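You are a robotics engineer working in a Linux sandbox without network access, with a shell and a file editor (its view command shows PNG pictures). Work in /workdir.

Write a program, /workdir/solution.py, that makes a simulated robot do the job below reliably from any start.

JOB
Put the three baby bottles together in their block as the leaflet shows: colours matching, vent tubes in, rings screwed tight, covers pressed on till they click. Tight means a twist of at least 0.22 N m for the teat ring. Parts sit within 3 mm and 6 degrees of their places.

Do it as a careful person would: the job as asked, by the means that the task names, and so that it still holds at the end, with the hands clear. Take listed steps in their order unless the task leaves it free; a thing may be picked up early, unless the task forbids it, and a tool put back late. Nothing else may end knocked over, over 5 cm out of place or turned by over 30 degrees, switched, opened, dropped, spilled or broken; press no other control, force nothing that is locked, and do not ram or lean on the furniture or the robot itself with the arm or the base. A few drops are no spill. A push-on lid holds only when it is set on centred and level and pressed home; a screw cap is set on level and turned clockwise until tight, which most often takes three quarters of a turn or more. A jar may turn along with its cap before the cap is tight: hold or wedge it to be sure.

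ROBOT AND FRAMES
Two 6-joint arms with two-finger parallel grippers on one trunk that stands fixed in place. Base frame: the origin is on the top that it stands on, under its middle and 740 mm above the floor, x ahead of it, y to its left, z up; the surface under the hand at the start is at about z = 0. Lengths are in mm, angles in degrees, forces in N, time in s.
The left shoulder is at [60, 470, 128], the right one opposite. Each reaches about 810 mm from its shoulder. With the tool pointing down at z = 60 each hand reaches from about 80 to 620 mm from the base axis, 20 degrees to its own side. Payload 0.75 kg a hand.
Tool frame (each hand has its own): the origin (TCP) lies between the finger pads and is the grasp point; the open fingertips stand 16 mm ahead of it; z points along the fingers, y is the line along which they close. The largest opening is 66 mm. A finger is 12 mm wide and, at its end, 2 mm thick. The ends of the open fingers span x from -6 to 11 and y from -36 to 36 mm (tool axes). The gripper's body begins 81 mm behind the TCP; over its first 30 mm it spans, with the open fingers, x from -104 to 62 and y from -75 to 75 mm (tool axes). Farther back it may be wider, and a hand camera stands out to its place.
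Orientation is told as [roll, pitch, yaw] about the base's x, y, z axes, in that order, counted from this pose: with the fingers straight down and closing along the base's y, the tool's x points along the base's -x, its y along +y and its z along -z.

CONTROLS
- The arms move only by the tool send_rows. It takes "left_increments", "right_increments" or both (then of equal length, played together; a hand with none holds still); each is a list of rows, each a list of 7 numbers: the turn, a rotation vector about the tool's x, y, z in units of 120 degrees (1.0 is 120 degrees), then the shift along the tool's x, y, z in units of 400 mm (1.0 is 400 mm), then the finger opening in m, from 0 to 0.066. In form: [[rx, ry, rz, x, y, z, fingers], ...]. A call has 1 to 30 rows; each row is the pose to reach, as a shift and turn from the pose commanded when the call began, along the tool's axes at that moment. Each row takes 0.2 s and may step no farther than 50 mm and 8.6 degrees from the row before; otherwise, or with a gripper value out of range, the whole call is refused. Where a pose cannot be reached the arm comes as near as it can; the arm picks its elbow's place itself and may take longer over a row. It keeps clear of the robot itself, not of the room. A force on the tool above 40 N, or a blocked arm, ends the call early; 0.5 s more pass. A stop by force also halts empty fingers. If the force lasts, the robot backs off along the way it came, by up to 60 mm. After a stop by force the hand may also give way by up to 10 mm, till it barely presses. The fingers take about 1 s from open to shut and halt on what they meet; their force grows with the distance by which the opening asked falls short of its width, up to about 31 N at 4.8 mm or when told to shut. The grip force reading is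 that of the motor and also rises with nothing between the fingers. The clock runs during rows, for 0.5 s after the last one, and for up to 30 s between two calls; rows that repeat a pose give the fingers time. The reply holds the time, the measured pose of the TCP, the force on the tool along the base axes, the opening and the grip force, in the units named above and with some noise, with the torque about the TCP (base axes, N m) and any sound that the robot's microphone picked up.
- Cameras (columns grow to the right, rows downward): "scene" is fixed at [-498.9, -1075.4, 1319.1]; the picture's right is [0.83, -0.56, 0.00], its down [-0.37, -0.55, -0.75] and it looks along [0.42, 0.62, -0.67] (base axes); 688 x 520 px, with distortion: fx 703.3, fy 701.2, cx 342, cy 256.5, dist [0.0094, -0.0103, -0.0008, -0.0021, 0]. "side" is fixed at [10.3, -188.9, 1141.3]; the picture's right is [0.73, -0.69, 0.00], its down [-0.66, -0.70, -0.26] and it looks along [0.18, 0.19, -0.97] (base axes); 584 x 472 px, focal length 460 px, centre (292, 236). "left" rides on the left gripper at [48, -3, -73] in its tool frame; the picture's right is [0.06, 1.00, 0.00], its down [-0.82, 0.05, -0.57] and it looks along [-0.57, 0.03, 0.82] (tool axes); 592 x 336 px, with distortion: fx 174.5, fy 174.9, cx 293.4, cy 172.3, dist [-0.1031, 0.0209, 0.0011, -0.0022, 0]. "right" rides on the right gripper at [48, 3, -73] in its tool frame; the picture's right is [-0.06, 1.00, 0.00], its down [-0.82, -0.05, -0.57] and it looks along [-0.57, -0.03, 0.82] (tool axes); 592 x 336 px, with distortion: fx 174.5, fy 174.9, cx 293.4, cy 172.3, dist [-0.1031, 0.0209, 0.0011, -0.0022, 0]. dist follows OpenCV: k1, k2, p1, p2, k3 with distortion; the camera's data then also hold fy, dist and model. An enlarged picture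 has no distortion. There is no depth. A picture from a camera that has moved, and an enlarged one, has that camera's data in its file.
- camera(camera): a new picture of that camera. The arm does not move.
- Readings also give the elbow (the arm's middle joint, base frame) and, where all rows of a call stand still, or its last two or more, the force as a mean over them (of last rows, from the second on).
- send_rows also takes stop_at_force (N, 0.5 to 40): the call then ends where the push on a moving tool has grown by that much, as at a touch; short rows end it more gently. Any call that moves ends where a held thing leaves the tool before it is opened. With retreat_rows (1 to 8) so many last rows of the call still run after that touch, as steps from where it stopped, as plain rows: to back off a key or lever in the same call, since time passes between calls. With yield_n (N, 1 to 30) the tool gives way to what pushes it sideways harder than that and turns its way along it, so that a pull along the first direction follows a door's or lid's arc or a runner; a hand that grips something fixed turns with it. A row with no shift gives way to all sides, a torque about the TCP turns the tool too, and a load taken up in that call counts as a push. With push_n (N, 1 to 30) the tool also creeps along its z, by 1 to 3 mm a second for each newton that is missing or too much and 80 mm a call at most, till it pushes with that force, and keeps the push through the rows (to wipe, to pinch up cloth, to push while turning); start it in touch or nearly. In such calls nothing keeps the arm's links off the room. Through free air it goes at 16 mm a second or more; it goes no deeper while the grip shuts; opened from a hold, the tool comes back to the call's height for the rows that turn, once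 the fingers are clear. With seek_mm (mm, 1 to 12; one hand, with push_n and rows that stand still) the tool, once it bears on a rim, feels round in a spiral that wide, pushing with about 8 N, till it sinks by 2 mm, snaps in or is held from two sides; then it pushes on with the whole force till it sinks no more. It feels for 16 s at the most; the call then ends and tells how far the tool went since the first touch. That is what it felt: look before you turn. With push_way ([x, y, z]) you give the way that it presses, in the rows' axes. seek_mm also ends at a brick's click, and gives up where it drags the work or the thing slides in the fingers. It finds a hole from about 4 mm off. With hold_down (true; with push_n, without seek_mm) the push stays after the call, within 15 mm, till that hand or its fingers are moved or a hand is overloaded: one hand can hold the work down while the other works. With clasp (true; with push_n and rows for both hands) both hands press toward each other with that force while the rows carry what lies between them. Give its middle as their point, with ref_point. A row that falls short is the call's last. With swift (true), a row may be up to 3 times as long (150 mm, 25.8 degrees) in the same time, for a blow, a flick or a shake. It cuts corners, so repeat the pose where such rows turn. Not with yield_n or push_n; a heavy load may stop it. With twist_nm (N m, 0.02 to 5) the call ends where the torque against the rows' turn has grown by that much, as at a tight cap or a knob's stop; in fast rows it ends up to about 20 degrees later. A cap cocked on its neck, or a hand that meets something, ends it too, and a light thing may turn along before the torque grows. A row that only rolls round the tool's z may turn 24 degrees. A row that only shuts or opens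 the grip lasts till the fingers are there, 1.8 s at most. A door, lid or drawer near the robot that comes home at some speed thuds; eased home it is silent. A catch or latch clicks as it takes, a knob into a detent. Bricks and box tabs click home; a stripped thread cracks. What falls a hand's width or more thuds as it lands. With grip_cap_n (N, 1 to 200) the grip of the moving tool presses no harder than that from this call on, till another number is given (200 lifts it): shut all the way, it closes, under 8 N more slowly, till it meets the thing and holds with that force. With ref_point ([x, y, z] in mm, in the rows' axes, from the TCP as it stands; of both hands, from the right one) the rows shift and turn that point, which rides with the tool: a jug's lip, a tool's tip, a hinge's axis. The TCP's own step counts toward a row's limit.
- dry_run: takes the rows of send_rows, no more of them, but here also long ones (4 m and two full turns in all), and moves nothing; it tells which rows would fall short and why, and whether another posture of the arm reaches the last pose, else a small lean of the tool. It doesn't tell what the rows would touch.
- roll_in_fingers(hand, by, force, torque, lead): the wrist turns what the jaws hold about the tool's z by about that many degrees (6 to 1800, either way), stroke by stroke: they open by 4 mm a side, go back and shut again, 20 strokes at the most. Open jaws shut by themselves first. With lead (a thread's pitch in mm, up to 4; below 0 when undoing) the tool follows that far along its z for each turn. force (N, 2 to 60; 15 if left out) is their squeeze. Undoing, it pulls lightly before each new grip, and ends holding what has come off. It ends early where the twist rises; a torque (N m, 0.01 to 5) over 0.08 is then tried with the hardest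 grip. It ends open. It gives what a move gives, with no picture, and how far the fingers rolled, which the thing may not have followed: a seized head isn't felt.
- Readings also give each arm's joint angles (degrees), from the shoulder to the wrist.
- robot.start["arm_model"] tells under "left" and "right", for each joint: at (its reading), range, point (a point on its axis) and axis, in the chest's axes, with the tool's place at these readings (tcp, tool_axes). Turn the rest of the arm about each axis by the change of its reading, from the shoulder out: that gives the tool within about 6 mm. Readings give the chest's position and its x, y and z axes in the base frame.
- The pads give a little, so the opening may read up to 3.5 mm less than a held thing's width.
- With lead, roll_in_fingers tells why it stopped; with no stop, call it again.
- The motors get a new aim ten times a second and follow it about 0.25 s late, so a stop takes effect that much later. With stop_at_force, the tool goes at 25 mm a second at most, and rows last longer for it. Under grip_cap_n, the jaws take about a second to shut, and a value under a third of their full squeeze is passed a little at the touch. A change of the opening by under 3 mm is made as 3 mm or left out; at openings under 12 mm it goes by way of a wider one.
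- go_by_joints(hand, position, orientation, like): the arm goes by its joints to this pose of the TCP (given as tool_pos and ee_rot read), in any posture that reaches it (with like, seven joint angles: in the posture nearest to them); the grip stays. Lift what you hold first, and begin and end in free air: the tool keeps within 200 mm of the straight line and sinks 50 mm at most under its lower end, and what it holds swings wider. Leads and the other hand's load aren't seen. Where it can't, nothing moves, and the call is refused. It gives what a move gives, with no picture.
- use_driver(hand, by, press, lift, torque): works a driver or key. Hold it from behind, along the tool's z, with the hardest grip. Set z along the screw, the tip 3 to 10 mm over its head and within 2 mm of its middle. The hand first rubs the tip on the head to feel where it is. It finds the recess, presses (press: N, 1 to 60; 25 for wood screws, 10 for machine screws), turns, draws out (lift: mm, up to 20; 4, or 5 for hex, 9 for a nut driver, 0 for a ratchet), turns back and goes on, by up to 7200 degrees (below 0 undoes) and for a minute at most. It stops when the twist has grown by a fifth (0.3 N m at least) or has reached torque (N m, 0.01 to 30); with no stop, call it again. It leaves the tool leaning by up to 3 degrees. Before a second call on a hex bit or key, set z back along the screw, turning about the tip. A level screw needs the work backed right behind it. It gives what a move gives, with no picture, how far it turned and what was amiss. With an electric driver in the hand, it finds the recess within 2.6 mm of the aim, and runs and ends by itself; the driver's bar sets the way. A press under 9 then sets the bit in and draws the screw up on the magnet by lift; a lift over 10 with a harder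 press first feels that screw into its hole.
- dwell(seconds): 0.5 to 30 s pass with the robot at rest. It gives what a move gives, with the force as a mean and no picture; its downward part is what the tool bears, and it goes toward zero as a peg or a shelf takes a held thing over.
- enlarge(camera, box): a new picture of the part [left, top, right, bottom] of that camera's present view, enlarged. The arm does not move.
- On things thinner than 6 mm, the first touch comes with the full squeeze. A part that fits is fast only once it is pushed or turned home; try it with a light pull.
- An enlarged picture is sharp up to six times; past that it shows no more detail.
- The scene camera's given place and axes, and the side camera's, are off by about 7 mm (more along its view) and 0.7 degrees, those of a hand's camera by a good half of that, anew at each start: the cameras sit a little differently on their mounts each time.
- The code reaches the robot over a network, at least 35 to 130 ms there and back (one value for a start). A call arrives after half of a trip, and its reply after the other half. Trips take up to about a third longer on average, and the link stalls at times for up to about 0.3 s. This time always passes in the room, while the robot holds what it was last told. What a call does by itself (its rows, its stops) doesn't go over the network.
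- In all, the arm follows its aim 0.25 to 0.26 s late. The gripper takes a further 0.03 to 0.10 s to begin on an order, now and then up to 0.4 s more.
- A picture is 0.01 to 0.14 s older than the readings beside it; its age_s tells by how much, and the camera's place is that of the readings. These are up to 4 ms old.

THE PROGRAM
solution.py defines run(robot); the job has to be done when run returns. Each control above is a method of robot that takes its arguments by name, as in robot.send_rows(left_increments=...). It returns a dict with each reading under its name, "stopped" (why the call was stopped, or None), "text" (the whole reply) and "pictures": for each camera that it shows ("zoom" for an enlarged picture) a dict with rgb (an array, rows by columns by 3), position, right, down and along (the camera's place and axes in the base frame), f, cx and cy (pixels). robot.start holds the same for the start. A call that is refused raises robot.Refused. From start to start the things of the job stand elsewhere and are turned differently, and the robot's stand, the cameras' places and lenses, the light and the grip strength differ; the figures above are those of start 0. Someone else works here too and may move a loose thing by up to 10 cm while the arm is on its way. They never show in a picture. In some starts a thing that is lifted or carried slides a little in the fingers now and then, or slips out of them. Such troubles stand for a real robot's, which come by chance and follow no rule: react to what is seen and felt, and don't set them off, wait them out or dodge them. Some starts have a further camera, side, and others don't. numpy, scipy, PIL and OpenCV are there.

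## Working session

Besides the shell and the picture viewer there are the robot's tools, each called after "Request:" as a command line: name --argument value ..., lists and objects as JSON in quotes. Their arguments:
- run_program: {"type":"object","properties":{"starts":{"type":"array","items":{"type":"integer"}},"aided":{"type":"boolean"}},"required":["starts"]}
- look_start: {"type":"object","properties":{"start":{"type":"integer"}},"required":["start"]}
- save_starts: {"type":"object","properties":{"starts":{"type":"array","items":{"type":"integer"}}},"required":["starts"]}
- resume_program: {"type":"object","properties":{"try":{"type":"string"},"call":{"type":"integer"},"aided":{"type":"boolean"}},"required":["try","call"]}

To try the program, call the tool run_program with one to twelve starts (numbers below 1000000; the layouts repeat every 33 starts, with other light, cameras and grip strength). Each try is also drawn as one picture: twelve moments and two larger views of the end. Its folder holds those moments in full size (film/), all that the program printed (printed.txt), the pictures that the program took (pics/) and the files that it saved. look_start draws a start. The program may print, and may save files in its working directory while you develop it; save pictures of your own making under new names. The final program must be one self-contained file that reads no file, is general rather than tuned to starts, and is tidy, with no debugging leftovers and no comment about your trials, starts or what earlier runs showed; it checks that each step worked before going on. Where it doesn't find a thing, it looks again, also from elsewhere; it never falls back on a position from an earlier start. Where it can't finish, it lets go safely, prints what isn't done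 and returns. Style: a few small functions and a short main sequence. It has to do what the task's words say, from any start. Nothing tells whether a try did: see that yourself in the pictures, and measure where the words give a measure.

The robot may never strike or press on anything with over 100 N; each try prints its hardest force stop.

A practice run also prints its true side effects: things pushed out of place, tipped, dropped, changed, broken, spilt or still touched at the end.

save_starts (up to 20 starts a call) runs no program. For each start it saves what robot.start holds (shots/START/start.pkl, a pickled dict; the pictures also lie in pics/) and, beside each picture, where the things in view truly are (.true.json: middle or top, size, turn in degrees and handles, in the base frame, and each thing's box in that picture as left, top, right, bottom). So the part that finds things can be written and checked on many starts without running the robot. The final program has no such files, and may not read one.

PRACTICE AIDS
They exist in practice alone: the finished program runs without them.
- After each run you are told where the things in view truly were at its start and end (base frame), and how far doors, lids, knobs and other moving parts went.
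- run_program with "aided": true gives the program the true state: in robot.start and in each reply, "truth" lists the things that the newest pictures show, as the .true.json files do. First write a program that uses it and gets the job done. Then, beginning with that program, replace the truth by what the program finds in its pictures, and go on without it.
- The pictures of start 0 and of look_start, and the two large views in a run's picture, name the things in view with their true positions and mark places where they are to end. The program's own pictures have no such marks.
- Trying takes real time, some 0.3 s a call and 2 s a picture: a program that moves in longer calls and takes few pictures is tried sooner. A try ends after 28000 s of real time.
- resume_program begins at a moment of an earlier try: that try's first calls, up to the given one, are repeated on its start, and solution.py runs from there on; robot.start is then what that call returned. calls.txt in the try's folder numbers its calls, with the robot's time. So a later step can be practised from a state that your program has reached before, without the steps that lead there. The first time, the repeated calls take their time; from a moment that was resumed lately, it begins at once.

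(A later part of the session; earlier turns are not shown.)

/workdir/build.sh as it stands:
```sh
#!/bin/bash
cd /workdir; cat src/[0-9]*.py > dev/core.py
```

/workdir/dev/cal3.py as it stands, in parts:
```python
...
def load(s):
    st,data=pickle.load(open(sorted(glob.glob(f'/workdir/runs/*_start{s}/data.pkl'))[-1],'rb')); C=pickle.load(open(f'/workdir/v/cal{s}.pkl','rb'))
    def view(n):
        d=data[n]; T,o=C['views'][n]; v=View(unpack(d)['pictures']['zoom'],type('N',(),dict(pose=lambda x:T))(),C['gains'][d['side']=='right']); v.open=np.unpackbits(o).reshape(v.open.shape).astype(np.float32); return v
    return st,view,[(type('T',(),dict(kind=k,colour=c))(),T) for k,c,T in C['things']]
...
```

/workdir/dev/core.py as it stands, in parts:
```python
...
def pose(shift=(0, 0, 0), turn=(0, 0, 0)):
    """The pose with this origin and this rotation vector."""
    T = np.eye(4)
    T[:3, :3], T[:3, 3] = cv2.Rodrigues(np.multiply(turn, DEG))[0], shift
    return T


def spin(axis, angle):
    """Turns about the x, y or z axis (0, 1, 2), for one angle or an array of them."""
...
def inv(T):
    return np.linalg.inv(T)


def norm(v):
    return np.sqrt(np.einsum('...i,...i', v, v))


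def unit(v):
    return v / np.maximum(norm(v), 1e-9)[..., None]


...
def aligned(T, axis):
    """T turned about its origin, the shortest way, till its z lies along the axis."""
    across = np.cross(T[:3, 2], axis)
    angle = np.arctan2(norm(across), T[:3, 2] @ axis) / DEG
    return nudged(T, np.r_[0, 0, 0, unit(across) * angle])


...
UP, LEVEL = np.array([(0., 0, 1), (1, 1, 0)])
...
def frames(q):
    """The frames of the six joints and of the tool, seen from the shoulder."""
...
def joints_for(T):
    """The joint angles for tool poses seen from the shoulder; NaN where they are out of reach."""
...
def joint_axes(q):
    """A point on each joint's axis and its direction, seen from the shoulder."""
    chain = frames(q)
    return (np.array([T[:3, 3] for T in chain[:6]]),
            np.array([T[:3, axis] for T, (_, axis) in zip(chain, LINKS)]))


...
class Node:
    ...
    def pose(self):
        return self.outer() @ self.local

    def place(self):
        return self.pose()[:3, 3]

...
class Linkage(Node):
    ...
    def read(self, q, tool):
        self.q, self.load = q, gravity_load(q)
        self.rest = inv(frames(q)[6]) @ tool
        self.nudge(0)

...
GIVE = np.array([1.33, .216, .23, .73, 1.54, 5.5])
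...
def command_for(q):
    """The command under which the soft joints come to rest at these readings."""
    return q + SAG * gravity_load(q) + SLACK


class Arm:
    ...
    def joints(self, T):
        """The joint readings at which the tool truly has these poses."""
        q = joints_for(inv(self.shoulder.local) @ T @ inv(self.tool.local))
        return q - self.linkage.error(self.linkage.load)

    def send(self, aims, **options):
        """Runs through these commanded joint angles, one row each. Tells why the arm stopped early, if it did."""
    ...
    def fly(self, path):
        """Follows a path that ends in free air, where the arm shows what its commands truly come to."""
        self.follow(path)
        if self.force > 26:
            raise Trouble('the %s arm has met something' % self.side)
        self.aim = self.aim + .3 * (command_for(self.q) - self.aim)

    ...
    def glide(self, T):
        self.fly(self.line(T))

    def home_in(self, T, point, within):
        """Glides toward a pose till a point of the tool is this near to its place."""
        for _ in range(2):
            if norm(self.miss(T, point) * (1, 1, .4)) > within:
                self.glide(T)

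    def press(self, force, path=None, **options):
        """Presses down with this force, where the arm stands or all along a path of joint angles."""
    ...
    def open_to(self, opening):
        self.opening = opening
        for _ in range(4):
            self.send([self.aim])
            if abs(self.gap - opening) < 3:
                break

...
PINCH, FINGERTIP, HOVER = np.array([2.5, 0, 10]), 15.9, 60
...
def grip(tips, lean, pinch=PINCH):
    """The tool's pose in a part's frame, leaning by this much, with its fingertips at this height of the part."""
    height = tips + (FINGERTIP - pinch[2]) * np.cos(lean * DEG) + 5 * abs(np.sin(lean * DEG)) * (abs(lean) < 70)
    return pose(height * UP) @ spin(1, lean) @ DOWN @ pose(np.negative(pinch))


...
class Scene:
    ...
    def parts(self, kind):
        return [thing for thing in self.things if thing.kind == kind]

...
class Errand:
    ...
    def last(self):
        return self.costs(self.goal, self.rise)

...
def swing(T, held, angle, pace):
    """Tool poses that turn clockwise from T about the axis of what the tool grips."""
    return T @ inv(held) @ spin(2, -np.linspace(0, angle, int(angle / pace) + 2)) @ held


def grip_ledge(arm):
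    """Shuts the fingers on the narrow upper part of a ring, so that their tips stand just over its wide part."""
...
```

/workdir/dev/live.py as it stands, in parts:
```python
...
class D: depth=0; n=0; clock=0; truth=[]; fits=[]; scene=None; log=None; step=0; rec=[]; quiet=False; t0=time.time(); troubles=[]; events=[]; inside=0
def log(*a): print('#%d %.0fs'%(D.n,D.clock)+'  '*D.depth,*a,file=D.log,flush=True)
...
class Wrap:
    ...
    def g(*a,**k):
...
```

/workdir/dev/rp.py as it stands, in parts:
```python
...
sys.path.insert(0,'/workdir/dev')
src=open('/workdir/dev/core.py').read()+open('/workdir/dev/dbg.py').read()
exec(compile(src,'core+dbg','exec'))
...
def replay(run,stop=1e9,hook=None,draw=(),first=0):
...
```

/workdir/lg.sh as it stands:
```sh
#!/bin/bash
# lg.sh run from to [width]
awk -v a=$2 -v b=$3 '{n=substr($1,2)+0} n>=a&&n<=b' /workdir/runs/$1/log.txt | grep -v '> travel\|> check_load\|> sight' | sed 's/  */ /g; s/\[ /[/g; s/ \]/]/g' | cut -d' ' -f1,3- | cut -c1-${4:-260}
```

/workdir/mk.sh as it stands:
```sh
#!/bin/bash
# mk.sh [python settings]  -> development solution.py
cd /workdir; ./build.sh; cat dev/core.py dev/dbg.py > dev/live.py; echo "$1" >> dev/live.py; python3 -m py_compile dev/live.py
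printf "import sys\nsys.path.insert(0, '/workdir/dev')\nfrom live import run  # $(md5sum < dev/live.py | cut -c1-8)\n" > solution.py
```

```bash
cd /workdir; ls; ls dev | tr '\n' ' '; echo; for d in runs/0[01]*; do n=$(cat $d/printed.txt $d/log.txt 2>/dev/null | grep -ci "twist\|torque grew"); echo -n "$(basename $d):$n "; done; echo; grep -n "Tz" runs/031_start67/log.txt | sed -n '150,200p' | cut -c1-130
```

```text
__pycache__
build.sh
dev
keep
lg.sh
mk.sh
old021
pics
runs
shots
solution.py
src
start0
v
__pycache__ ba.py cal1.py cal2.py cal3.py core.py core021.py core_030.py crop.py dbg.py dbg021.py ed.py endview.py fing.py fit0.py fitdim.py flip.pkl fric.py fric2.py fric3.py fric4.py geo.py h.py lib0.py lint.py live.py mont.py off.py pl.py rings.pkl rp.py summ.py t1.py t10.py t11.py t12.py t13.py t14.py t15.py t16.py t17.py t18.py t19.py t2.py t20.py t21.py t22.py t23.py t24.py t25.py t26.py t27.py t28.py t29.py t3.py t30.py t31.py t32.py t33.py t34.py t35.py t36.py t37.py t38.py t39.py t4.py t40.py t41.py t42.py t43.py t44.py t45.py t5.py t50.py t51.py t52.py t53.py t54.py t55.py t56.py t6.py t60.py t61.py t62.py t63.py t64.py t65.py t66.py t67.py t7.py t8.py t9.py 
003_start4:0 004_start4:0 005_start23:0 005_start4:0 005_start5:0 006_start4:0 007_start23:0 008_start23:0 008_start26:0 009_start2:0 010_start2:0 011_start2:0 012_start2:0 013_start2:0 014_start2:0 015_start2:0 016_start2:1 017_start2:0 018_start0:0 018_start1:0 018_start10:0 018_start2:0 018_start3:0 018_start4:0 018_start5:0 018_start6:0 018_start7:0 018_start8:0 018_start9:0 019_start0:0 019_start2:0 019_start3:0 
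481:#251 547s     . r1 p[ 290.6 -125.1  138.4] F[ 0 -1  0] Tz-0.05 gap57.6  
482:#252 554s     . r30 p[ 292.3 -124.8  139.3] F[-1 -1  0] Tz-0.11 gap57.6  
483:#253 560s     . r28 p[ 292.  -125.9  139. ] F[-1  1  0] Tz-0.03 gap57.6  
487:#254 561s     . r1 p[ 292.4 -124.8  139.2] F[2 2 0] Tz-0.03 gap40.9 {'grip_cap_n': 200} 
488:#255 562s     . r3 p[ 293.7 -126.1  138.1] F[ 2  2 28] Tz-0.08 gap41.0  
489:#256 570s     . r30 p[ 295.2 -128.2  137.9] F[-1 -2  1] Tz-0.15 gap40.9 {'twist_nm': 0.25} stopped in row 23 (right hand): the
490:#257 571s     . r3 p[ 295.2 -128.3  138. ] F[-1 -1  0] Tz-0.12 gap40.9  
491:#258 572s     . r1 p[ 295.3 -128.3  138.2] F[-2 -1 -1] Tz0.02 gap58.0  
492:#259 576s     . r17 p[ 292.5 -125.6  136.7] F[ 0  0 -2] Tz-0.03 gap58.0  
496:#260 578s     . r1 p[ 291.7 -125.9  137.1] F[-3 -5 -1] Tz0.05 gap42.2 {'grip_cap_n': 200} 
497:#261 579s     . r3 p[ 293.1 -127.1  134.8] F[ 3  3 29] Tz-0.11 gap42.4  
498:#262 580s     . r30 p[ 292.6 -126.8  134.9] F[-1 -2  0] Tz-0.13 gap42.4 {'twist_nm': 0.25} stopped in row 4 (right hand): the 
499:#263 582s     . r3 p[ 292.6 -126.9  135. ] F[-1 -1  0] Tz-0.09 gap42.4  
500:#264 583s     . r1 p[ 292.9 -126.7  135.1] F[1 1 0] Tz0.04 gap58.3  
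501:#265 586s     . r11 p[ 292.  -126.5  132.7] F[ 0  0 -1] Tz0.00 gap58.3  
505:#266 586s     . r1 p[ 291.7 -126.2  132.8] F[ 0  0 -1] Tz-0.08 gap65.9  
506:#267 590s     . r12 p[ 291.5 -125.8  192.1] F[ 0  1 -1] Tz-0.10 gap65.9  
515:#269 597s           . r30 p[ 328.6 -274.6  169.4] F[5 5 2] Tz0.12 gap65.9  
516:#270 600s           . r12 p[ 329.3 -276.4   79.5] F[4 2 0] Tz0.00 gap65.9  
519:#272 603s         . r11 p[ 326.6 -276.1   40.8] F[ 2  1 -2] Tz-0.03 gap65.9  
522:#274 606s         . r10 p[ 326.7 -277.    19.6] F[ 0  0 -3] Tz-0.01 gap65.9  
524:#275 608s       . r1 p[ 326.2 -277.3   19.7] F[0 0 0] Tz-0.03 gap48.8 {'grip_cap_n': 200} 
525:#276 611s       . r12 p[ 325.8 -277.7   74. ] F[2 2 0] Tz0.01 gap48.8  
530:#278 615s         . r19 p[ 387.5 -119.8  177. ] F[ 1  3 -1] Tz-0.06 gap48.8  
534:#280 619s         . r12 p[388.7 -59.7 175.3] F[8 9 3] Tz0.07 gap48.8  
537:#282 622s       . r12 p[ 389.  -120.   177.3] F[ 0  0 -2] Tz0.07 gap48.8  
538:#283 625s       . r11 p[ 387.1 -119.7  147.3] F[-3 -2 -3] Tz-0.02 gap48.8  
541:#285 628s       . r10 p[ 388.9 -118.7  147. ] F[4 4 0] Tz0.00 gap48.8  
543:#286 632s       . r18 p[ 388.4 -119.4  137.7] F[4 5 0] Tz-0.02 gap48.8  
545:#287 636s       . r16 p[ 388.7 -119.2  134.8] F[3 3 2] Tz-0.06 gap48.8  
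547:#288 640s       . r16 p[ 388.8 -120.8  133. ] F[2 1 0] Tz-0.03 gap48.8  
553:#290 641s         . r1 p[ 388.5 -121.1  133. ] F[-2 -3 -2] Tz-0.01 gap64.8  
554:#291 644s         . r12 p[ 389.2 -120.1  193. ] F[ 1  2 -1] Tz-0.05 gap64.8  
559:#293 651s       . r30 p[ 387.6 -126.7  207.6] F[ 8 10  4] Tz-0.09 gap57.8  
560:#294 653s       . r7 p[ 386.2 -122.4  205.7] F[-2 -2 -2] Tz0.01 gap57.8  
563:#296 656s     . r11 p[ 387.  -121.1  165. ] F[ 1  2 -1] Tz-0.04 gap57.8  
566:#298 659s     . r10 p[ 386.9 -121.2  143.6] F[6 8 2] Tz-0.05 gap57.8  
569:#299 661s     . r1 p[ 386.5 -121.7  143.7] F[2 2 0] Tz-0.04 gap41.0 {'grip_cap_n': 200} 
570:#300 662s     . r3 p[ 386.5 -121.7  143.5] F[ 3  2 15] Tz-0.05 gap41.0  
571:#301 669s     . r30 p[ 385.9 -121.5  141.6] F[ 2  2 13] Tz0.13 gap40.9  
572:#302 673s     . r18 p[ 386.  -121.8  140.2] F[ 1  0 11] Tz0.13 gap40.9  
573:#303 674s     . r3 p[ 385.9 -122.   140.3] F[-2 -1  0] Tz-0.09 gap40.9  
574:#304 675s     . r1 p[ 385.7 -122.6  140.4] F[-1 -2 -2] Tz0.00 gap57.8  
575:#305 682s     . r30 p[ 387.2 -121.9  140.6] F[ 1  0 -1] Tz-0.13 gap57.8  
576:#306 688s     . r30 p[ 384.7 -122.9  140.3] F[8 9 1] Tz-0.11 gap57.8  
577:#307 689s     . r1 p[ 384.7 -123.   140.4] F[ 1  2 -1] Tz-0.01 gap57.8  
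578:#308 692s     . r10 p[ 386.1 -121.8  140.7] F[-1  0 -3] Tz-0.04 gap57.8  
582:#309 693s     . r1 p[ 386.3 -121.9  140.9] F[1 2 0] Tz-0.03 gap40.9 {'grip_cap_n': 200} 
583:#310 695s     . r3 p[ 386.1 -122.   140.5] F[ 0  2 13] Tz-0.03 gap40.9  
584:#311 701s     . r30 p[ 385.6 -121.7  138.8] F[-2 -2 11] Tz0.14 gap40.9  
585:#312 705s     . r15 p[ 386.4 -122.2  138.4] F[ 0  0 12] Tz0.25 gap40.7  
```

```bash
cd /workdir; ./lg.sh 032_start54 243 258 120; cd dev; export OMP_NUM_THREADS=1 OPENBLAS_NUM_THREADS=1; cat > t68.py <<'E'
from rp import *
S=replay(sys.argv[1],int(sys.argv[2])); del S.fit,S.accept
for a in S.arms: a.aim=command_for(a.q); a.opening=a.gap; a.robot=None; a.held=None; print(a.side,a.q,a.gap)
S.robot=None
pickle.dump(S,open('/workdir/dev/'+sys.argv[3],'wb'))
E
python3 t68.py 032_start54 248 twist.pkl
cat > exp_twist.py <<'E'

RESUME='/workdir/dev/twist.pkl'
def real_run(robot):
    S=D.scene; arm=min(S.arms,key=lambda a:a.tool.place()[2]); side=arm.side; held=grip(14.5,0,(.5,0,13))
    ring=min(S.parts('ring'),key=lambda t:norm(t.place()-arm.tool.place())); held=inv(aligned(ring.pose(),UP))@arm.tool.pose()
    def aim(q,push):
        points,axes=joint_axes(q); return command_for(q)+GIVE*(np.cross(frames(q)[6][:3,3]-points,push/1000)*axes).sum(1)
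    def tell(tag):
        r=D.last; p=np.array(r[side+'_tool_pos']); g=lambda nm:min([u for u in D.truth if u['name']==nm],key=lambda u:np.hypot(*(np.array(u['centre'])-p)[:2]))
        a,b,k=g('teat ring'),g('vented bottle'),[u for u in D.truth if u['name']=='bottle block']
        print(tag,'j6 %.1f Tz %.3f F%s ring-bot %d bot %d tilt %d'%(arm.q[5],r[side+'_torque'][2],np.round(r[side+'_wrist_force']).astype(int),(a['yaw']-b['yaw']+180)%360-180,b['yaw'],b['tilt']),k and k[0]['centre'],r['stopped'] or '',file=out,flush=True)
    out=open('exp.txt','w')
    for down,aside,way in ((18,0,1),(35,0,1),(33,6,1),(33,10,1),(33,10,-1)):
        grip_ledge(arm); start=arm.tool.pose(); q0=arm.q.copy(); T0=frames(q0)[6]; tell('grip %d %d %d'%(down,aside,way))
        push=-down*UP+aside*unit(np.cross(UP,T0[:3,3]))
        arm.send(np.linspace(arm.aim,aim(q0,-down*UP),4)[1:]); arm.send(np.linspace(arm.aim,aim(q0,push),4)[1:]); tell(' press')
        for a in (1,2,3,4,5,6,8,10,13):
            q=joints_for(T0@inv(held)@spin(2,-a*way)@held); stop=arm.send([aim(q,push)]*2); tell('  %d'%a)
            if stop or abs(D.last[side+'_torque'][2])>.7: break
        arm.press(0); arm.open_to(58); start[2,3]=arm.tool.place()[2]+.5; arm.glide(start); tell(' free')
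E
cd ..; ./mk.sh "$(cat dev/exp_twist.py)"
```

```text
#243 . r3 p[188.5 32.8 137.5] F[-1 0 0] Tz-0.09 gap40.8 
#244 . r1 p[188.4 32.9 137.7] F[0 -2 -2] Tz-0.02 gap57.8 
#245 . r30 p[189.2 32.6 137.7] F[-1 -3 -3] Tz-0.07 gap57.8 
#246 . r28 p[189.6 32.6 136.4] F[3 9 1] Tz0.08 gap57.8 
#247 . r10 p[186.2 31.5 137.3] F[1 3 -1] Tz-0.06 gap57.8 
#248 . r10 p[187.1 31.8 138.] F[-1 -2 -2] Tz0.02 gap57.8 
#248 home [1.6 0.5 -1.9] -> [-0.9 -0.3 -0.2]
#248 < False
#248 > stroke right [0.5 0. 30.4]t0 60 True
#249 . r1 p[187.9 33.3 139.6] F[0 5 0] Tz-0.05 gap41.5 {'grip_cap_n': 200} 
#250 . r3 p[187.4 32.6 137.3] F[-1 -7 23] Tz-0.06 gap41.5 
#251 . r30 p[186.9 32.4 137.2] F[1 6 5] Tz-0.11 gap41.5 {'twist_nm': 0.25} stopped in row 7 (right hand): the torque gre
#252 . r3 p[187. 32.7 137.3] F[1 6 4] Tz-0.11 gap41.5 
#253 . r1 p[186.5 31.4 137.4] F[-2 -8 -3] Tz-0.11 gap58.5 
#254 . r12 p[186.7 32.1 132.6] F[-1 -4 -3] Tz-0.01 gap58.5 
#255 . r10 p[187.4 33.1 135.5] F[0 -1 -2] Tz-0.05 gap58.5 
#255 home [-1.3 -1.3 -5.3] -> [-0.5 -0.2 -2.5]
#255 < True
#255 > stroke right [0.5 0. 30.4]t0 60 True
#256 . r1 p[187.4 33.4 136.9] F[0 -2 0] Tz-0.03 gap42.2 {'grip_cap_n': 200} 
#257 . r3 p[187.9 32.5 135.5] F[1 0 28] Tz0.03 gap42.2 
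#258 . r30 p[187.1 32.3 134.6] F[1 5 4] Tz-0.14 gap42.2 {'twist_nm': 0.25} stopped in row 6 (right hand): the torque gre
left [  0.3 -24.9  96.9  -0.6 108.9  -0.8] 28.6
right [  76.7   33.2   58.5   -2.4   87.2 -164.2] 57.8
```

Request:
resume_program --try "032_start54" --call 248 --aided true

```text
start 54: the program ran to its end; ended at 665 s after 90 calls; force stops 0; side effects: none; picture: runs/036_start54/film.png
truly, at the start (base frame, mm): bottle block middle [288.0, 8.0, 15.0], turned 170.0 degrees; vented bottle middle [252.0, 495.0, 56.0], turned -87.0 degrees; vent tube middle [323.0, 556.0, 43.0], turned 114.0 degrees; vented bottle middle [225.0, 140.0, 56.0], turned -135.0 degrees; vent tube middle [365.0, 204.0, 43.0], turned 91.0 degrees; vented bottle middle [254.0, 287.0, 56.0], turned -96.0 degrees; vent tube middle [371.0, 314.0, 15.0], turned 93.0 degrees; teat ring middle [163.0, -134.0, 27.0], turned -104.0 degrees; teat cover middle [341.0, 129.0, 25.0], turned -35.0 degrees; teat ring middle [291.0, -295.0, 27.0], turned -98.0 degrees; teat cover middle [370.0, -250.0, 25.0], turned 127.0 degrees; teat ring middle [353.0, -118.0, 27.0], turned -96.0 degrees; teat cover middle [190.0, -329.0, 25.0], turned -165.0 degrees; bottle leaflet middle [610.0, 115.0, 133.0], turned -93.0 degrees; tube stand middle [421.0, 354.0, 42.0], turned -82.0 degrees
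truly, at the end (base frame, mm): bottle block middle [287.0, 8.0, 15.0], turned 170.0 degrees; vented bottle middle [382.0, -10.0, 64.0], turned -148.0 degrees; vent tube middle [193.0, 25.0, 92.0], turned -105.0 degrees; vented bottle middle [288.0, 7.0, 64.0], turned -140.0 degrees; vent tube middle [288.0, 6.0, 93.0], turned 68.0 degrees; vented bottle middle [193.0, 24.0, 64.0], turned 132.0 degrees; vent tube middle [383.0, -10.0, 93.0], turned 29.0 degrees; teat ring middle [163.0, -134.0, 27.0], turned -104.0 degrees; teat cover middle [341.0, 129.0, 25.0], turned -35.0 degrees; teat ring middle [291.0, -295.0, 27.0], turned -98.0 degrees; teat cover middle [370.0, -250.0, 25.0], turned 127.0 degrees; teat ring middle [193.0, 24.0, 135.0], turned -7.0 degrees; teat cover middle [190.0, -329.0, 25.0], turned -165.0 degrees; tube stand middle [421.0, 354.0, 42.0], turned -82.0 degrees; bottle leaflet middle [610.0, 115.0, 133.0], turned -93.0 degrees
calls 90 clock 665 real 763 steps 0 troubles 0
```

```bash
cd /workdir; cat runs/036_start54/exp.txt
```

```text
grip 18 0 1 j6 -164.2 Tz -0.060 F[1 5 0] ring-bot -134 bot 140 tilt 0 [288.0, 8.0, 15.0] 
 press j6 -164.2 Tz -0.080 F[-2 -4 11] ring-bot -134 bot 140 tilt 0 [288.0, 8.0, 15.0] 
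  1 j6 -163.8 Tz 0.160 F[-2 -6 10] ring-bot -134 bot 140 tilt 0 [288.0, 8.0, 15.0] 
  2 j6 -162.6 Tz 0.070 F[ 1  5 14] ring-bot -134 bot 139 tilt 0 [288.0, 8.0, 15.0] 
  3 j6 -161.7 Tz 0.100 F[-2 -6 10] ring-bot -134 bot 138 tilt 0 [288.0, 8.0, 15.0] 
  4 j6 -160.7 Tz 0.110 F[-2 -6 10] ring-bot -134 bot 137 tilt 0 [288.0, 8.0, 15.0] 
  5 j6 -159.6 Tz 0.120 F[ 0 -2 11] ring-bot -134 bot 136 tilt 0 [288.0, 8.0, 15.0] 
  6 j6 -158.7 Tz 0.120 F[-1 -6 10] ring-bot -135 bot 136 tilt 0 [288.0, 8.0, 15.0] 
  8 j6 -156.6 Tz 0.100 F[ 0  1 11] ring-bot -135 bot 134 tilt 0 [288.0, 8.0, 15.0] 
  10 j6 -154.6 Tz 0.180 F[-2 -8  9] ring-bot -135 bot 132 tilt 0 [288.0, 8.0, 15.0] 
  13 j6 -151.7 Tz 0.170 F[ 0  2 13] ring-bot -135 bot 129 tilt 0 [288.0, 8.0, 15.0] 
 free j6 -164.3 Tz -0.030 F[ 0 -1 -3] ring-bot -135 bot 129 tilt 0 [288.0, 8.0, 15.0] 
grip 35 0 1 j6 -164.3 Tz 0.000 F[1 6 0] ring-bot -135 bot 129 tilt 1 [288.0, 8.0, 15.0] 
 press j6 -164.4 Tz 0.110 F[-2 -3 26] ring-bot -135 bot 129 tilt 0 [288.0, 8.0, 15.0] 
  1 j6 -163.9 Tz 0.220 F[ 0 -6 25] ring-bot -136 bot 129 tilt 0 [288.0, 8.0, 15.0] 
  2 j6 -162.9 Tz 0.120 F[ 1  3 29] ring-bot -136 bot 128 tilt 0 [288.0, 8.0, 15.0] 
  3 j6 -162.1 Tz 0.190 F[-1 -4 25] ring-bot -136 bot 127 tilt 0 [288.0, 8.0, 15.0] 
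  4 j6 -160.7 Tz 0.170 F[ 0  2 29] ring-bot -136 bot 126 tilt 0 [288.0, 8.0, 15.0] 
  5 j6 -159.8 Tz 0.160 F[-2 -5 25] ring-bot -137 bot 126 tilt 0 [288.0, 8.0, 15.0] 
  6 j6 -158.9 Tz 0.150 F[ -3 -10  24] ring-bot -137 bot 125 tilt 0 [288.0, 8.0, 15.0] 
  8 j6 -157.1 Tz 0.190 F[ 3  9 34] ring-bot -138 bot 124 tilt 0 [288.0, 8.0, 15.0] 
  10 j6 -155.2 Tz 0.240 F[ 0 -2 27] ring-bot -137 bot 122 tilt 0 [288.0, 8.0, 15.0] 
  13 j6 -152.3 Tz 0.330 F[-1 -5 26] ring-bot -138 bot 120 tilt 0 [288.0, 8.0, 15.0] 
 free j6 -164.3 Tz -0.020 F[2 8 0] ring-bot -139 bot 120 tilt 0 [288.0, 8.0, 15.0] 
grip 33 6 1 j6 -164.3 Tz -0.010 F[1 0 0] ring-bot -139 bot 120 tilt 0 [288.0, 8.0, 15.0] 
 press j6 -164.3 Tz -0.030 F[10  2 28] ring-bot -138 bot 120 tilt 1 [288.0, 8.0, 15.0] 
  1 j6 -163.7 Tz 0.080 F[ 9 -1 27] ring-bot -139 bot 120 tilt 1 [288.0, 8.0, 15.0] 
  2 j6 -162.8 Tz 0.110 F[11  5 29] ring-bot -139 bot 119 tilt 1 [288.0, 8.0, 15.0] 
  3 j6 -162.0 Tz 0.120 F[ 8 -1 27] ring-bot -138 bot 118 tilt 1 [288.0, 8.0, 15.0] 
  4 j6 -160.8 Tz 0.200 F[12  8 31] ring-bot -139 bot 117 tilt 1 [288.0, 8.0, 15.0] 
  5 j6 -160.2 Tz 0.180 F[ 9 -3 26] ring-bot -139 bot 117 tilt 1 [288.0, 8.0, 15.0] 
  6 j6 -159.1 Tz 0.220 F[ 9 -3 26] ring-bot -139 bot 116 tilt 1 [288.0, 8.0, 15.0] 
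  8 j6 -157.1 Tz 0.350 F[11  7 32] ring-bot -140 bot 115 tilt 1 [288.0, 8.0, 15.0] 
  10 j6 -155.0 Tz 0.380 F[ 8 -9 24] ring-bot -141 bot 114 tilt 1 [288.0, 8.0, 15.0] 
  13 j6 -152.2 Tz 0.390 F[ 9 -3 27] ring-bot -141 bot 111 tilt 1 [288.0, 8.0, 15.0] 
 free j6 -164.2 Tz -0.040 F[-1 -2 -2] ring-bot -142 bot 112 tilt 0 [288.0, 8.0, 15.0] 
grip 33 10 1 j6 -164.4 Tz 0.010 F[-2 -9  0] ring-bot -141 bot 126 tilt 1 [288.0, 8.0, 15.0] 
 press j6 -164.2 Tz 0.080 F[17  6 30] ring-bot -141 bot 127 tilt 2 [288.0, 8.0, 15.0] 
  1 j6 -164.3 Tz 0.270 F[16  9 30] ring-bot -141 bot 127 tilt 3 [288.0, 8.0, 15.0] 
  2 j6 -163.4 Tz 0.380 F[15 -3 26] ring-bot -142 bot 127 tilt 3 [288.0, 8.0, 15.0] 
  3 j6 -162.5 Tz 0.340 F[14 -2 26] ring-bot -142 bot 126 tilt 3 [288.0, 8.0, 15.0] 
  4 j6 -161.1 Tz 0.380 F[14 -2 25] ring-bot -142 bot 125 tilt 3 [288.0, 7.0, 15.0] 
  5 j6 -160.3 Tz 0.320 F[12 -7 25] ring-bot -142 bot 124 tilt 3 [288.0, 7.0, 15.0] 
  6 j6 -159.3 Tz 0.300 F[15  4 30] ring-bot -142 bot 123 tilt 3 [288.0, 7.0, 15.0] 
  8 j6 -157.1 Tz 0.360 F[13 -7 24] ring-bot -142 bot 121 tilt 3 [288.0, 7.0, 15.0] 
  10 j6 -155.1 Tz 0.280 F[13 -3 27] ring-bot -142 bot 119 tilt 4 [288.0, 7.0, 15.0] 
  13 j6 -152.3 Tz 0.270 F[14  4 30] ring-bot -142 bot 117 tilt 4 [288.0, 7.0, 15.0] 
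 free j6 -164.4 Tz -0.030 F[-2 -7 -3] ring-bot -142 bot 118 tilt 0 [288.0, 7.0, 15.0] 
grip 33 10 -1 j6 -164.5 Tz -0.040 F[1 7 1] ring-bot -142 bot 125 tilt 1 [288.0, 7.0, 15.0] 
 press j6 -164.2 Tz -0.130 F[15  7 30] ring-bot -142 bot 126 tilt 2 [288.0, 7.0, 15.0] 
  1 j6 -164.5 Tz -0.300 F[14  0 29] ring-bot -142 bot 126 tilt 2 [288.0, 7.0, 15.0] 
  2 j6 -165.3 Tz -0.380 F[12 -6 26] ring-bot -142 bot 127 tilt 2 [288.0, 7.0, 15.0] 
  3 j6 -166.5 Tz -0.350 F[14 -4 27] ring-bot -142 bot 128 tilt 2 [287.0, 7.0, 15.0] 
  4 j6 -167.7 Tz -0.400 F[12 -2 28] ring-bot -142 bot 129 tilt 2 [287.0, 7.0, 15.0] 
  5 j6 -168.9 Tz -0.420 F[15  6 30] ring-bot -141 bot 130 tilt 2 [287.0, 7.0, 15.0] 
  6 j6 -169.5 Tz -0.300 F[15  0 29] ring-bot -141 bot 130 tilt 2 [287.0, 8.0, 15.0] 
  8 j6 -171.5 Tz -0.380 F[14  1 30] ring-bot -141 bot 132 tilt 2 [287.0, 8.0, 15.0] 
  10 j6 -173.6 Tz -0.370 F[14  1 30] ring-bot -140 bot 133 tilt 2 [287.0, 8.0, 15.0] 
  13 j6 -174.6 Tz -0.330 F[14  3 30] ring-bot -140 bot 134 tilt 2 [287.0, 8.0, 15.0] 
 free j6 -162.4 Tz 0.020 F[-2 -6 -3] ring-bot -139 bot 132 tilt 0 [287.0, 8.0, 15.0] 
```

```bash
cd /workdir/dev; cat > t69.py <<'E'
"""turn of each ring against its bottle, from the set-down on"""
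import pickle,sys,re,numpy as np
wrap=lambda a:(a+180)%360-180
for run in sys.argv[1:]:
    s,rec,ev=pickle.load(open('/workdir/runs/%s/rec.pkl'%run,'rb')); L=open('/workdir/runs/%s/log.txt'%run).read()
    marks=[int(m) for m in re.findall(r'#(\d+) \S+\s+LOWER ring',L)]; print(run)
    for n in marks:
        k,r=rec[n-2][1:] if rec[n-1][0]!='send_rows' else rec[n-1][1:]; side='left' if 'left_increments' in k else 'right'; p=np.array(r[side+'_tool_pos'])
        def rel(r):
            g=lambda nm:[u for u in r.get('truth') or [] if u['name']==nm and np.hypot(*(np.array(u['centre'])-p)[:2])<45 and u['centre'][2]>60]
            a,b=g('teat ring'),g('vented bottle'); return (a[0]['yaw']-b[0]['yaw'],a[0]['centre'][2]) if a and b else None
        if not rel(r): continue
        prev=rel(r)[0]; tot=0; out=[]; j=None
        for i in range(n,min(n+75,len(rec))):
            nm,k,r=rec[i]; v=rel(r)
            if not v or nm!='send_rows': continue
            d=wrap(v[0]-prev); d=d-360 if d>25 else d; prev=v[0]; tot+=d
            sd='left' if 'left_increments' in k else 'right'
            if d or 'twist_nm' in k: out.append('%s%d'%('T' if 'twist_nm' in k else '',-tot))
        print('  #%d'%n,' '.join(out))
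E
python3 t69.py 030_start33 030_start49 031_start40 031_start46 031_start60 031_start63 031_start67 032_start54 032_start68
```

```text
030_start33
  #202 204 326 531 542 543 542 T545 T545 T546 T546
  #273 -1 0 205 326 327 530 542 T543 544 543 T545 T545 T546 T548
  #397 202 322 521 541 542 T544 T546 T546 T547
030_start49
  #296 1 204 327 328 531 543 T545 544 545 544 T548
  #432 204 327 531 542 541 T543 T545
  #532 6 7 6 5 6 5 6 5 4
  #654 204 328 532 536 535 536 T537 T539 538
031_start40
  #225 202 324 325 527 541 T543 T544
  #287 202 322 323 322 526 541 542 T543 544 T543 544
  #348 204 327 326 328 531 542 T543 542 T546
031_start46
  #223 202 325 528 541 T543 T543
  #300 1 205 327 328 532 540 541 T543 542 T543
  #385 202 325 324 528 542 543 542 T543 544 543 T544
031_start60
  #268 201 322 526 542 T543 T544 543
  #337 -1 203 324 384 T439 T440 441 442 T499 T500 T543 542 T547
  #433 204 326 530 542 T544 545 544 545 T546 545 546
031_start63
  #213 203 325 326 529 541 542 T548 T548
  #300 1 203 324 325 324 528 543 T544 545 T545
  #376 1 0 203 325 326 529 542 T543 544 542 T547 548
031_start67
  #224 1 204 326 530 542 543 T544 T544
  #289 203 325 326 530 542 541 T547 T548 549
  #357 203 326 530 541 T543 T544 543
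032_start54
  #220 203 326 530 542 T548 547 T547 548
  #290 1 0 204 327 532 542 543 542 543 T547 T548
  #360 -1 0 -1 99 197 198 296 297 298 395 396 395 493 542 541 542 543 T544 543 544 T546
032_start68
  #266 204 326 530 542 T544 T544 543
  #327 205 327 530 543 542 T545 T546
  #392 1 204 326 529 542 T544 T547 548
```

```bash
cd /workdir/dev; python3 - <<'E'
s=open('exp_twist.py').read(); s=s[:s.index("    for down,aside,way")]
s+='''    def rel():
        p=np.array(D.last[side+'_tool_pos']); g=lambda nm:min([u for u in D.truth if u['name']==nm],key=lambda u:np.hypot(*(np.array(u['centre'])-p)[:2]))
        return 542-134-((g('teat ring')['yaw']-g('vented bottle')['yaw']+180)%360-180)
    def turn(down,aside,angle,n,**k):
        q0=arm.q.copy(); T0=frames(q0)[6]; push=-down*UP+aside*unit(np.cross(UP,T0[:3,3]))
        arm.send([*np.linspace(arm.aim,aim(q0,-down*UP),3)[1:],*np.linspace(aim(q0,-down*UP),aim(q0,push),3)[1:]])
        stop=arm.send([aim(joints_for(T0@inv(held)@spin(2,-a)@held),push) for a in np.linspace(0,angle,n+1)[1:]],**k)
        tell('%d/%d by %d %s -> %d :'%(down,aside,angle,k.get('twist_nm',''),rel()))
        if not stop: arm.press(0)
        return stop
    home=arm.tool.pose(); arm.fly(arm.joints(swing(home,held,100,20))); home=arm.tool.pose()
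    def regrip():
        arm.open_to(58); arm.glide(home); arm.home_in(home,PINCH,1.5); grip_ledge(arm)
    grip_ledge(arm)
    for down,aside in ((33,8),(14,10),(33,5)):
        for _ in range(3):
            if rel()>536: turn(33,9,-20,10)
        for tw in (.06,.1,.15,.2,.25,.3,.35,.42):
            if tw in (.06,.2,.35): regrip()
            turn(down,aside,15,30,twist_nm=tw)
        regrip()
    arm.open_to(58)
'''
open('exp_twist2.py','w').write(s)
E
cd ..; ./mk.sh "$(cat dev/exp_twist2.py)"
```

```text
(no output)
```

Request:
resume_program --try "032_start54" --call 248 --aided true

```text
start 54: the program ran to its end; ended at 596 s after 22 calls; force stops 0; side effects: none; picture: runs/037_start54/film.png
truly, at the start (base frame, mm): bottle block middle [288.0, 8.0, 15.0], turned 170.0 degrees; vented bottle middle [252.0, 495.0, 56.0], turned -87.0 degrees; vent tube middle [323.0, 556.0, 43.0], turned 114.0 degrees; vented bottle middle [225.0, 140.0, 56.0], turned -135.0 degrees; vent tube middle [365.0, 204.0, 43.0], turned 91.0 degrees; vented bottle middle [254.0, 287.0, 56.0], turned -96.0 degrees; vent tube middle [371.0, 314.0, 15.0], turned 93.0 degrees; teat ring middle [163.0, -134.0, 27.0], turned -104.0 degrees; teat cover middle [341.0, 129.0, 25.0], turned -35.0 degrees; teat ring middle [291.0, -295.0, 27.0], turned -98.0 degrees; teat cover middle [370.0, -250.0, 25.0], turned 127.0 degrees; teat ring middle [353.0, -118.0, 27.0], turned -96.0 degrees; teat cover middle [190.0, -329.0, 25.0], turned -165.0 degrees; bottle leaflet middle [610.0, 115.0, 133.0], turned -93.0 degrees; tube stand middle [421.0, 354.0, 42.0], turned -82.0 degrees
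truly, at the end (base frame, mm): bottle block middle [288.0, 8.0, 15.0], turned 170.0 degrees; vented bottle middle [383.0, -10.0, 64.0], turned -148.0 degrees; vent tube middle [184.0, 41.0, 96.0], turned -93.0 degrees; vented bottle middle [289.0, 7.0, 64.0], turned -140.0 degrees; vent tube middle [289.0, 6.0, 93.0], turned 68.0 degrees; vented bottle middle [188.0, 34.0, 69.0], turned 142.0 degrees; vent tube middle [384.0, -10.0, 93.0], turned 29.0 degrees; teat ring middle [163.0, -134.0, 27.0], turned -104.0 degrees; teat cover middle [341.0, 129.0, 25.0], turned -35.0 degrees; teat ring middle [291.0, -295.0, 27.0], turned -98.0 degrees; teat cover middle [370.0, -250.0, 25.0], turned 127.0 degrees; teat ring middle [178.0, 49.0, 139.0], turned 47.0 degrees; teat cover middle [190.0, -329.0, 25.0], turned -165.0 degrees; tube stand middle [421.0, 354.0, 42.0], turned -82.0 degrees; bottle leaflet middle [610.0, 115.0, 133.0], turned -93.0 degrees
 ~~~~~~~~^^^
  File "/workdir/dev/live.py", line 1894, in real_run
    if tw in (.06,.2,.35): regrip()
                           ~~~~~~^^
  File "/workdir/dev/live.py", line 1888, in regrip
    arm.open_to(58); arm.glide(home); arm.home_in(home,PINCH,1.5); grip_ledge(arm)
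                                                                   ~~~~~~~~~~^^^^^
  File "/workdir/dev/live.py", line 1587, in grip_ledge
    raise Trouble('the fingers missed a ring')
live.Trouble: the fingers missed a ring

calls 22 clock 596 real 59 steps 0 troubles 0
```

```bash
cd /workdir; cut -c1-170 runs/037_start54/exp.txt; cat runs/037_start54/printed.txt
```

```text
33/9 by -20  -> 521 : j6 -83.9 Tz -0.140 F[ 7 -5 24] ring-bot -113 bot 141 tilt 13 [288.0, 8.0, 15.0] 
 ~~~~~~~~^^^
  File "/workdir/dev/live.py", line 1894, in real_run
    if tw in (.06,.2,.35): regrip()
                           ~~~~~~^^
  File "/workdir/dev/live.py", line 1888, in regrip
    arm.open_to(58); arm.glide(home); arm.home_in(home,PINCH,1.5); grip_ledge(arm)
                                                                   ~~~~~~~~~~^^^^^
  File "/workdir/dev/live.py", line 1587, in grip_ledge
    raise Trouble('the fingers missed a ring')
live.Trouble: the fingers missed a ring

calls 22 clock 596 real 59 steps 0 troubles 0 
```

```bash
cd /workdir/dev; python3 - <<'E'
s=open('exp_twist2.py').read()
s=s.replace("swing(home,held,100,20)","swing(home,held,160,20)")
s=s[:s.index("    grip_ledge(arm)\n    for down")]+'''    grip_ledge(arm)
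    for down,aside in ((35,4),(35,0),(16,0),(35,5)):
        for _ in range(4):
            if rel()>538: turn(35,5,-9,6)
        for tw in (.05,.1,.15,.2,.25,.3,.36):
            if tw in (.05,.25): regrip()
            if not turn(down,aside,15,30,twist_nm=tw): break
        regrip()
    arm.open_to(58)
'''
open('exp_twist2.py','w').write(s)
E
cd ..; ./mk.sh "$(cat dev/exp_twist2.py)"
```

```text
(no output)
```

Request:
resume_program --try "032_start54" --call 248 --aided true

```text
start 54: the program ran to its end; ended at 905 s after 150 calls; force stops 5, the hardest at 40 N; side effects: none; picture: runs/038_start54/film.png
truly, at the start (base frame, mm): bottle block middle [288.0, 8.0, 15.0], turned 170.0 degrees; vented bottle middle [252.0, 495.0, 56.0], turned -87.0 degrees; vent tube middle [323.0, 556.0, 43.0], turned 114.0 degrees; vented bottle middle [225.0, 140.0, 56.0], turned -135.0 degrees; vent tube middle [365.0, 204.0, 43.0], turned 91.0 degrees; vented bottle middle [254.0, 287.0, 56.0], turned -96.0 degrees; vent tube middle [371.0, 314.0, 15.0], turned 93.0 degrees; teat ring middle [163.0, -134.0, 27.0], turned -104.0 degrees; teat cover middle [341.0, 129.0, 25.0], turned -35.0 degrees; teat ring middle [291.0, -295.0, 27.0], turned -98.0 degrees; teat cover middle [370.0, -250.0, 25.0], turned 127.0 degrees; teat ring middle [353.0, -118.0, 27.0], turned -96.0 degrees; teat cover middle [190.0, -329.0, 25.0], turned -165.0 degrees; bottle leaflet middle [610.0, 115.0, 133.0], turned -93.0 degrees; tube stand middle [421.0, 354.0, 42.0], turned -82.0 degrees
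truly, at the end (base frame, mm): bottle block middle [287.0, 7.0, 15.0], turned 170.0 degrees; vented bottle middle [381.0, -10.0, 64.0], turned -148.0 degrees; vent tube middle [194.0, 25.0, 92.0], turned -157.0 degrees; vented bottle middle [287.0, 6.0, 64.0], turned -140.0 degrees; vent tube middle [288.0, 5.0, 93.0], turned 69.0 degrees; vented bottle middle [193.0, 24.0, 64.0], turned 89.0 degrees; vent tube middle [383.0, -11.0, 93.0], turned 29.0 degrees; teat ring middle [163.0, -134.0, 27.0], turned -104.0 degrees; teat cover middle [341.0, 129.0, 25.0], turned -35.0 degrees; teat ring middle [291.0, -295.0, 27.0], turned -98.0 degrees; teat cover middle [370.0, -250.0, 25.0], turned 127.0 degrees; teat ring middle [193.0, 24.0, 135.0], turned -51.0 degrees; teat cover middle [190.0, -329.0, 25.0], turned -165.0 degrees; tube stand middle [421.0, 354.0, 42.0], turned -82.0 degrees; bottle leaflet middle [610.0, 115.0, 133.0], turned -93.0 degrees
calls 150 clock 905 real 810 steps 0 troubles 0
```

```bash
cd /workdir; sed 's/\[288.0, 8.0, 15.0\]//' runs/038_start54/exp.txt | cut -c1-120; cat runs/038_start54/printed.txt
```

```text
35/5 by -9  -> 538 : j6 -13.1 Tz -0.150 F[ 8  8 34] ring-bot -130 bot 149 tilt 3  
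35/4 by 15 0.05 -> 545 : j6 1.3 Tz -0.090 F[0 3 2] ring-bot -137 bot 146 tilt 0  stopped in row 14 (right hand): the tor
35/4 by 15 0.1 -> 545 : j6 1.8 Tz -0.100 F[1 2 2] ring-bot -137 bot 146 tilt 1  stopped in row 4 (right hand): the torqu
35/4 by 15 0.15 -> 545 : j6 2.6 Tz -0.020 F[0 3 2] ring-bot -137 bot 145 tilt 1  stopped in row 5 (right hand): the torq
35/4 by 15 0.2 -> 546 : j6 5.1 Tz -0.110 F[0 3 2] ring-bot -138 bot 144 tilt 1  stopped in row 8 (right hand): the torqu
35/4 by 15 0.25 -> 548 : j6 4.6 Tz -0.090 F[0 4 2] ring-bot -140 bot 142 tilt 0 [288.0, 7.0, 15.0] stopped in row 22 (ri
35/4 by 15 0.3 -> 548 : j6 6.2 Tz -0.060 F[1 3 4] ring-bot -140 bot 141 tilt 1 [288.0, 7.0, 15.0] stopped in row 7 (righ
35/4 by 15 0.36 -> 549 : j6 10.0 Tz -0.010 F[1 2 4] ring-bot -141 bot 138 tilt 1 [288.0, 7.0, 15.0] stopped in row 11 (r
35/5 by -9  -> 546 : j6 -12.8 Tz -0.320 F[ 8  6 28] ring-bot -138 bot 144 tilt 0 [288.0, 7.0, 15.0] 
35/5 by -9  -> 538 : j6 -21.7 Tz -0.170 F[10 10 34] ring-bot -130 bot 146 tilt 1 [288.0, 7.0, 15.0] 
35/0 by 15 0.05 -> 543 : j6 4.4 Tz -0.090 F[0 6 4] ring-bot -135 bot 139 tilt 0 [288.0, 7.0, 15.0] stopped in row 20 (ri
35/0 by 15 0.1 -> 543 : j6 6.7 Tz -0.080 F[2 6 4] ring-bot -135 bot 137 tilt 0 [288.0, 7.0, 15.0] stopped in row 7 (righ
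35/0 by 15 0.15 -> 545 : j6 9.1 Tz -0.110 F[2 6 4] ring-bot -137 bot 136 tilt 0 [288.0, 7.0, 15.0] stopped in row 7 (rig
35/0 by 15 0.2 -> 547 : j6 13.0 Tz -0.140 F[2 5 4] ring-bot -139 bot 134 tilt 0 [288.0, 7.0, 15.0] stopped in row 11 (ri
35/0 by 15 0.25 -> 548 : j6 7.0 Tz -0.080 F[1 6 4] ring-bot -140 bot 124 tilt 0 [288.0, 7.0, 15.0] stopped in row 27 (ri
35/0 by 15 0.3 -> 550 : j6 18.9 Tz -0.070 F[0 5 5] ring-bot -142 bot 114 tilt 0 [288.0, 7.0, 15.0] stopped in row 27 (ri
35/0 by 15 0.36 -> 551 : j6 32.8 Tz 0.340 F[ 2  6 34] ring-bot -143 bot 102 tilt 0 [288.0, 7.0, 15.0] 
35/5 by -9  -> 551 : j6 -12.9 Tz -0.350 F[ 6  0 26] ring-bot -143 bot 109 tilt 0 [288.0, 7.0, 15.0] 
35/5 by -9  -> 551 : j6 -20.8 Tz -0.550 F[ 9  7 31] ring-bot -143 bot 117 tilt 1 [287.0, 7.0, 15.0] 
35/5 by -9  -> 544 : j6 -29.5 Tz -0.270 F[ 9  8 33] ring-bot -136 bot 119 tilt 1 [287.0, 7.0, 15.0] 
35/5 by -9  -> 536 : j6 -37.9 Tz -0.210 F[ 9  8 33] ring-bot -128 bot 120 tilt 2 [287.0, 7.0, 15.0] 
16/0 by 15 0.05 -> 543 : j6 8.2 Tz -0.060 F[2 6 4] ring-bot -135 bot 114 tilt 1 [287.0, 7.0, 15.0] stopped in row 27 (ri
16/0 by 15 0.1 -> 545 : j6 22.4 Tz 0.120 F[ 1  7 17] ring-bot -137 bot 103 tilt 0 [287.0, 7.0, 15.0] 
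35/5 by -9  -> 539 : j6 -13.1 Tz -0.150 F[ 5 -1 27] ring-bot -131 bot 107 tilt 1 [287.0, 7.0, 15.0] 
35/5 by 15 0.05 -> 543 : j6 3.3 Tz 0.010 F[0 2 3] ring-bot -135 bot 97 tilt 1 [287.0, 7.0, 15.0] stopped in row 18 (righ
35/5 by 15 0.1 -> 543 : j6 3.6 Tz -0.050 F[1 0 3] ring-bot -135 bot 97 tilt 1 [287.0, 7.0, 15.0] stopped in row 4 (right
35/5 by 15 0.15 -> 544 : j6 3.7 Tz -0.090 F[0 1 3] ring-bot -136 bot 98 tilt 1 [287.0, 7.0, 15.0] stopped in row 4 (righ
35/5 by 15 0.2 -> 544 : j6 4.0 Tz -0.110 F[0 2 2] ring-bot -136 bot 98 tilt 1 [287.0, 7.0, 15.0] stopped in row 4 (right
35/5 by 15 0.25 -> 547 : j6 9.0 Tz 0.400 F[ 8  3 30] ring-bot -139 bot 89 tilt 1 [287.0, 7.0, 15.0] 
calls 150 clock 905 real 810 steps 0 troubles 0 
```

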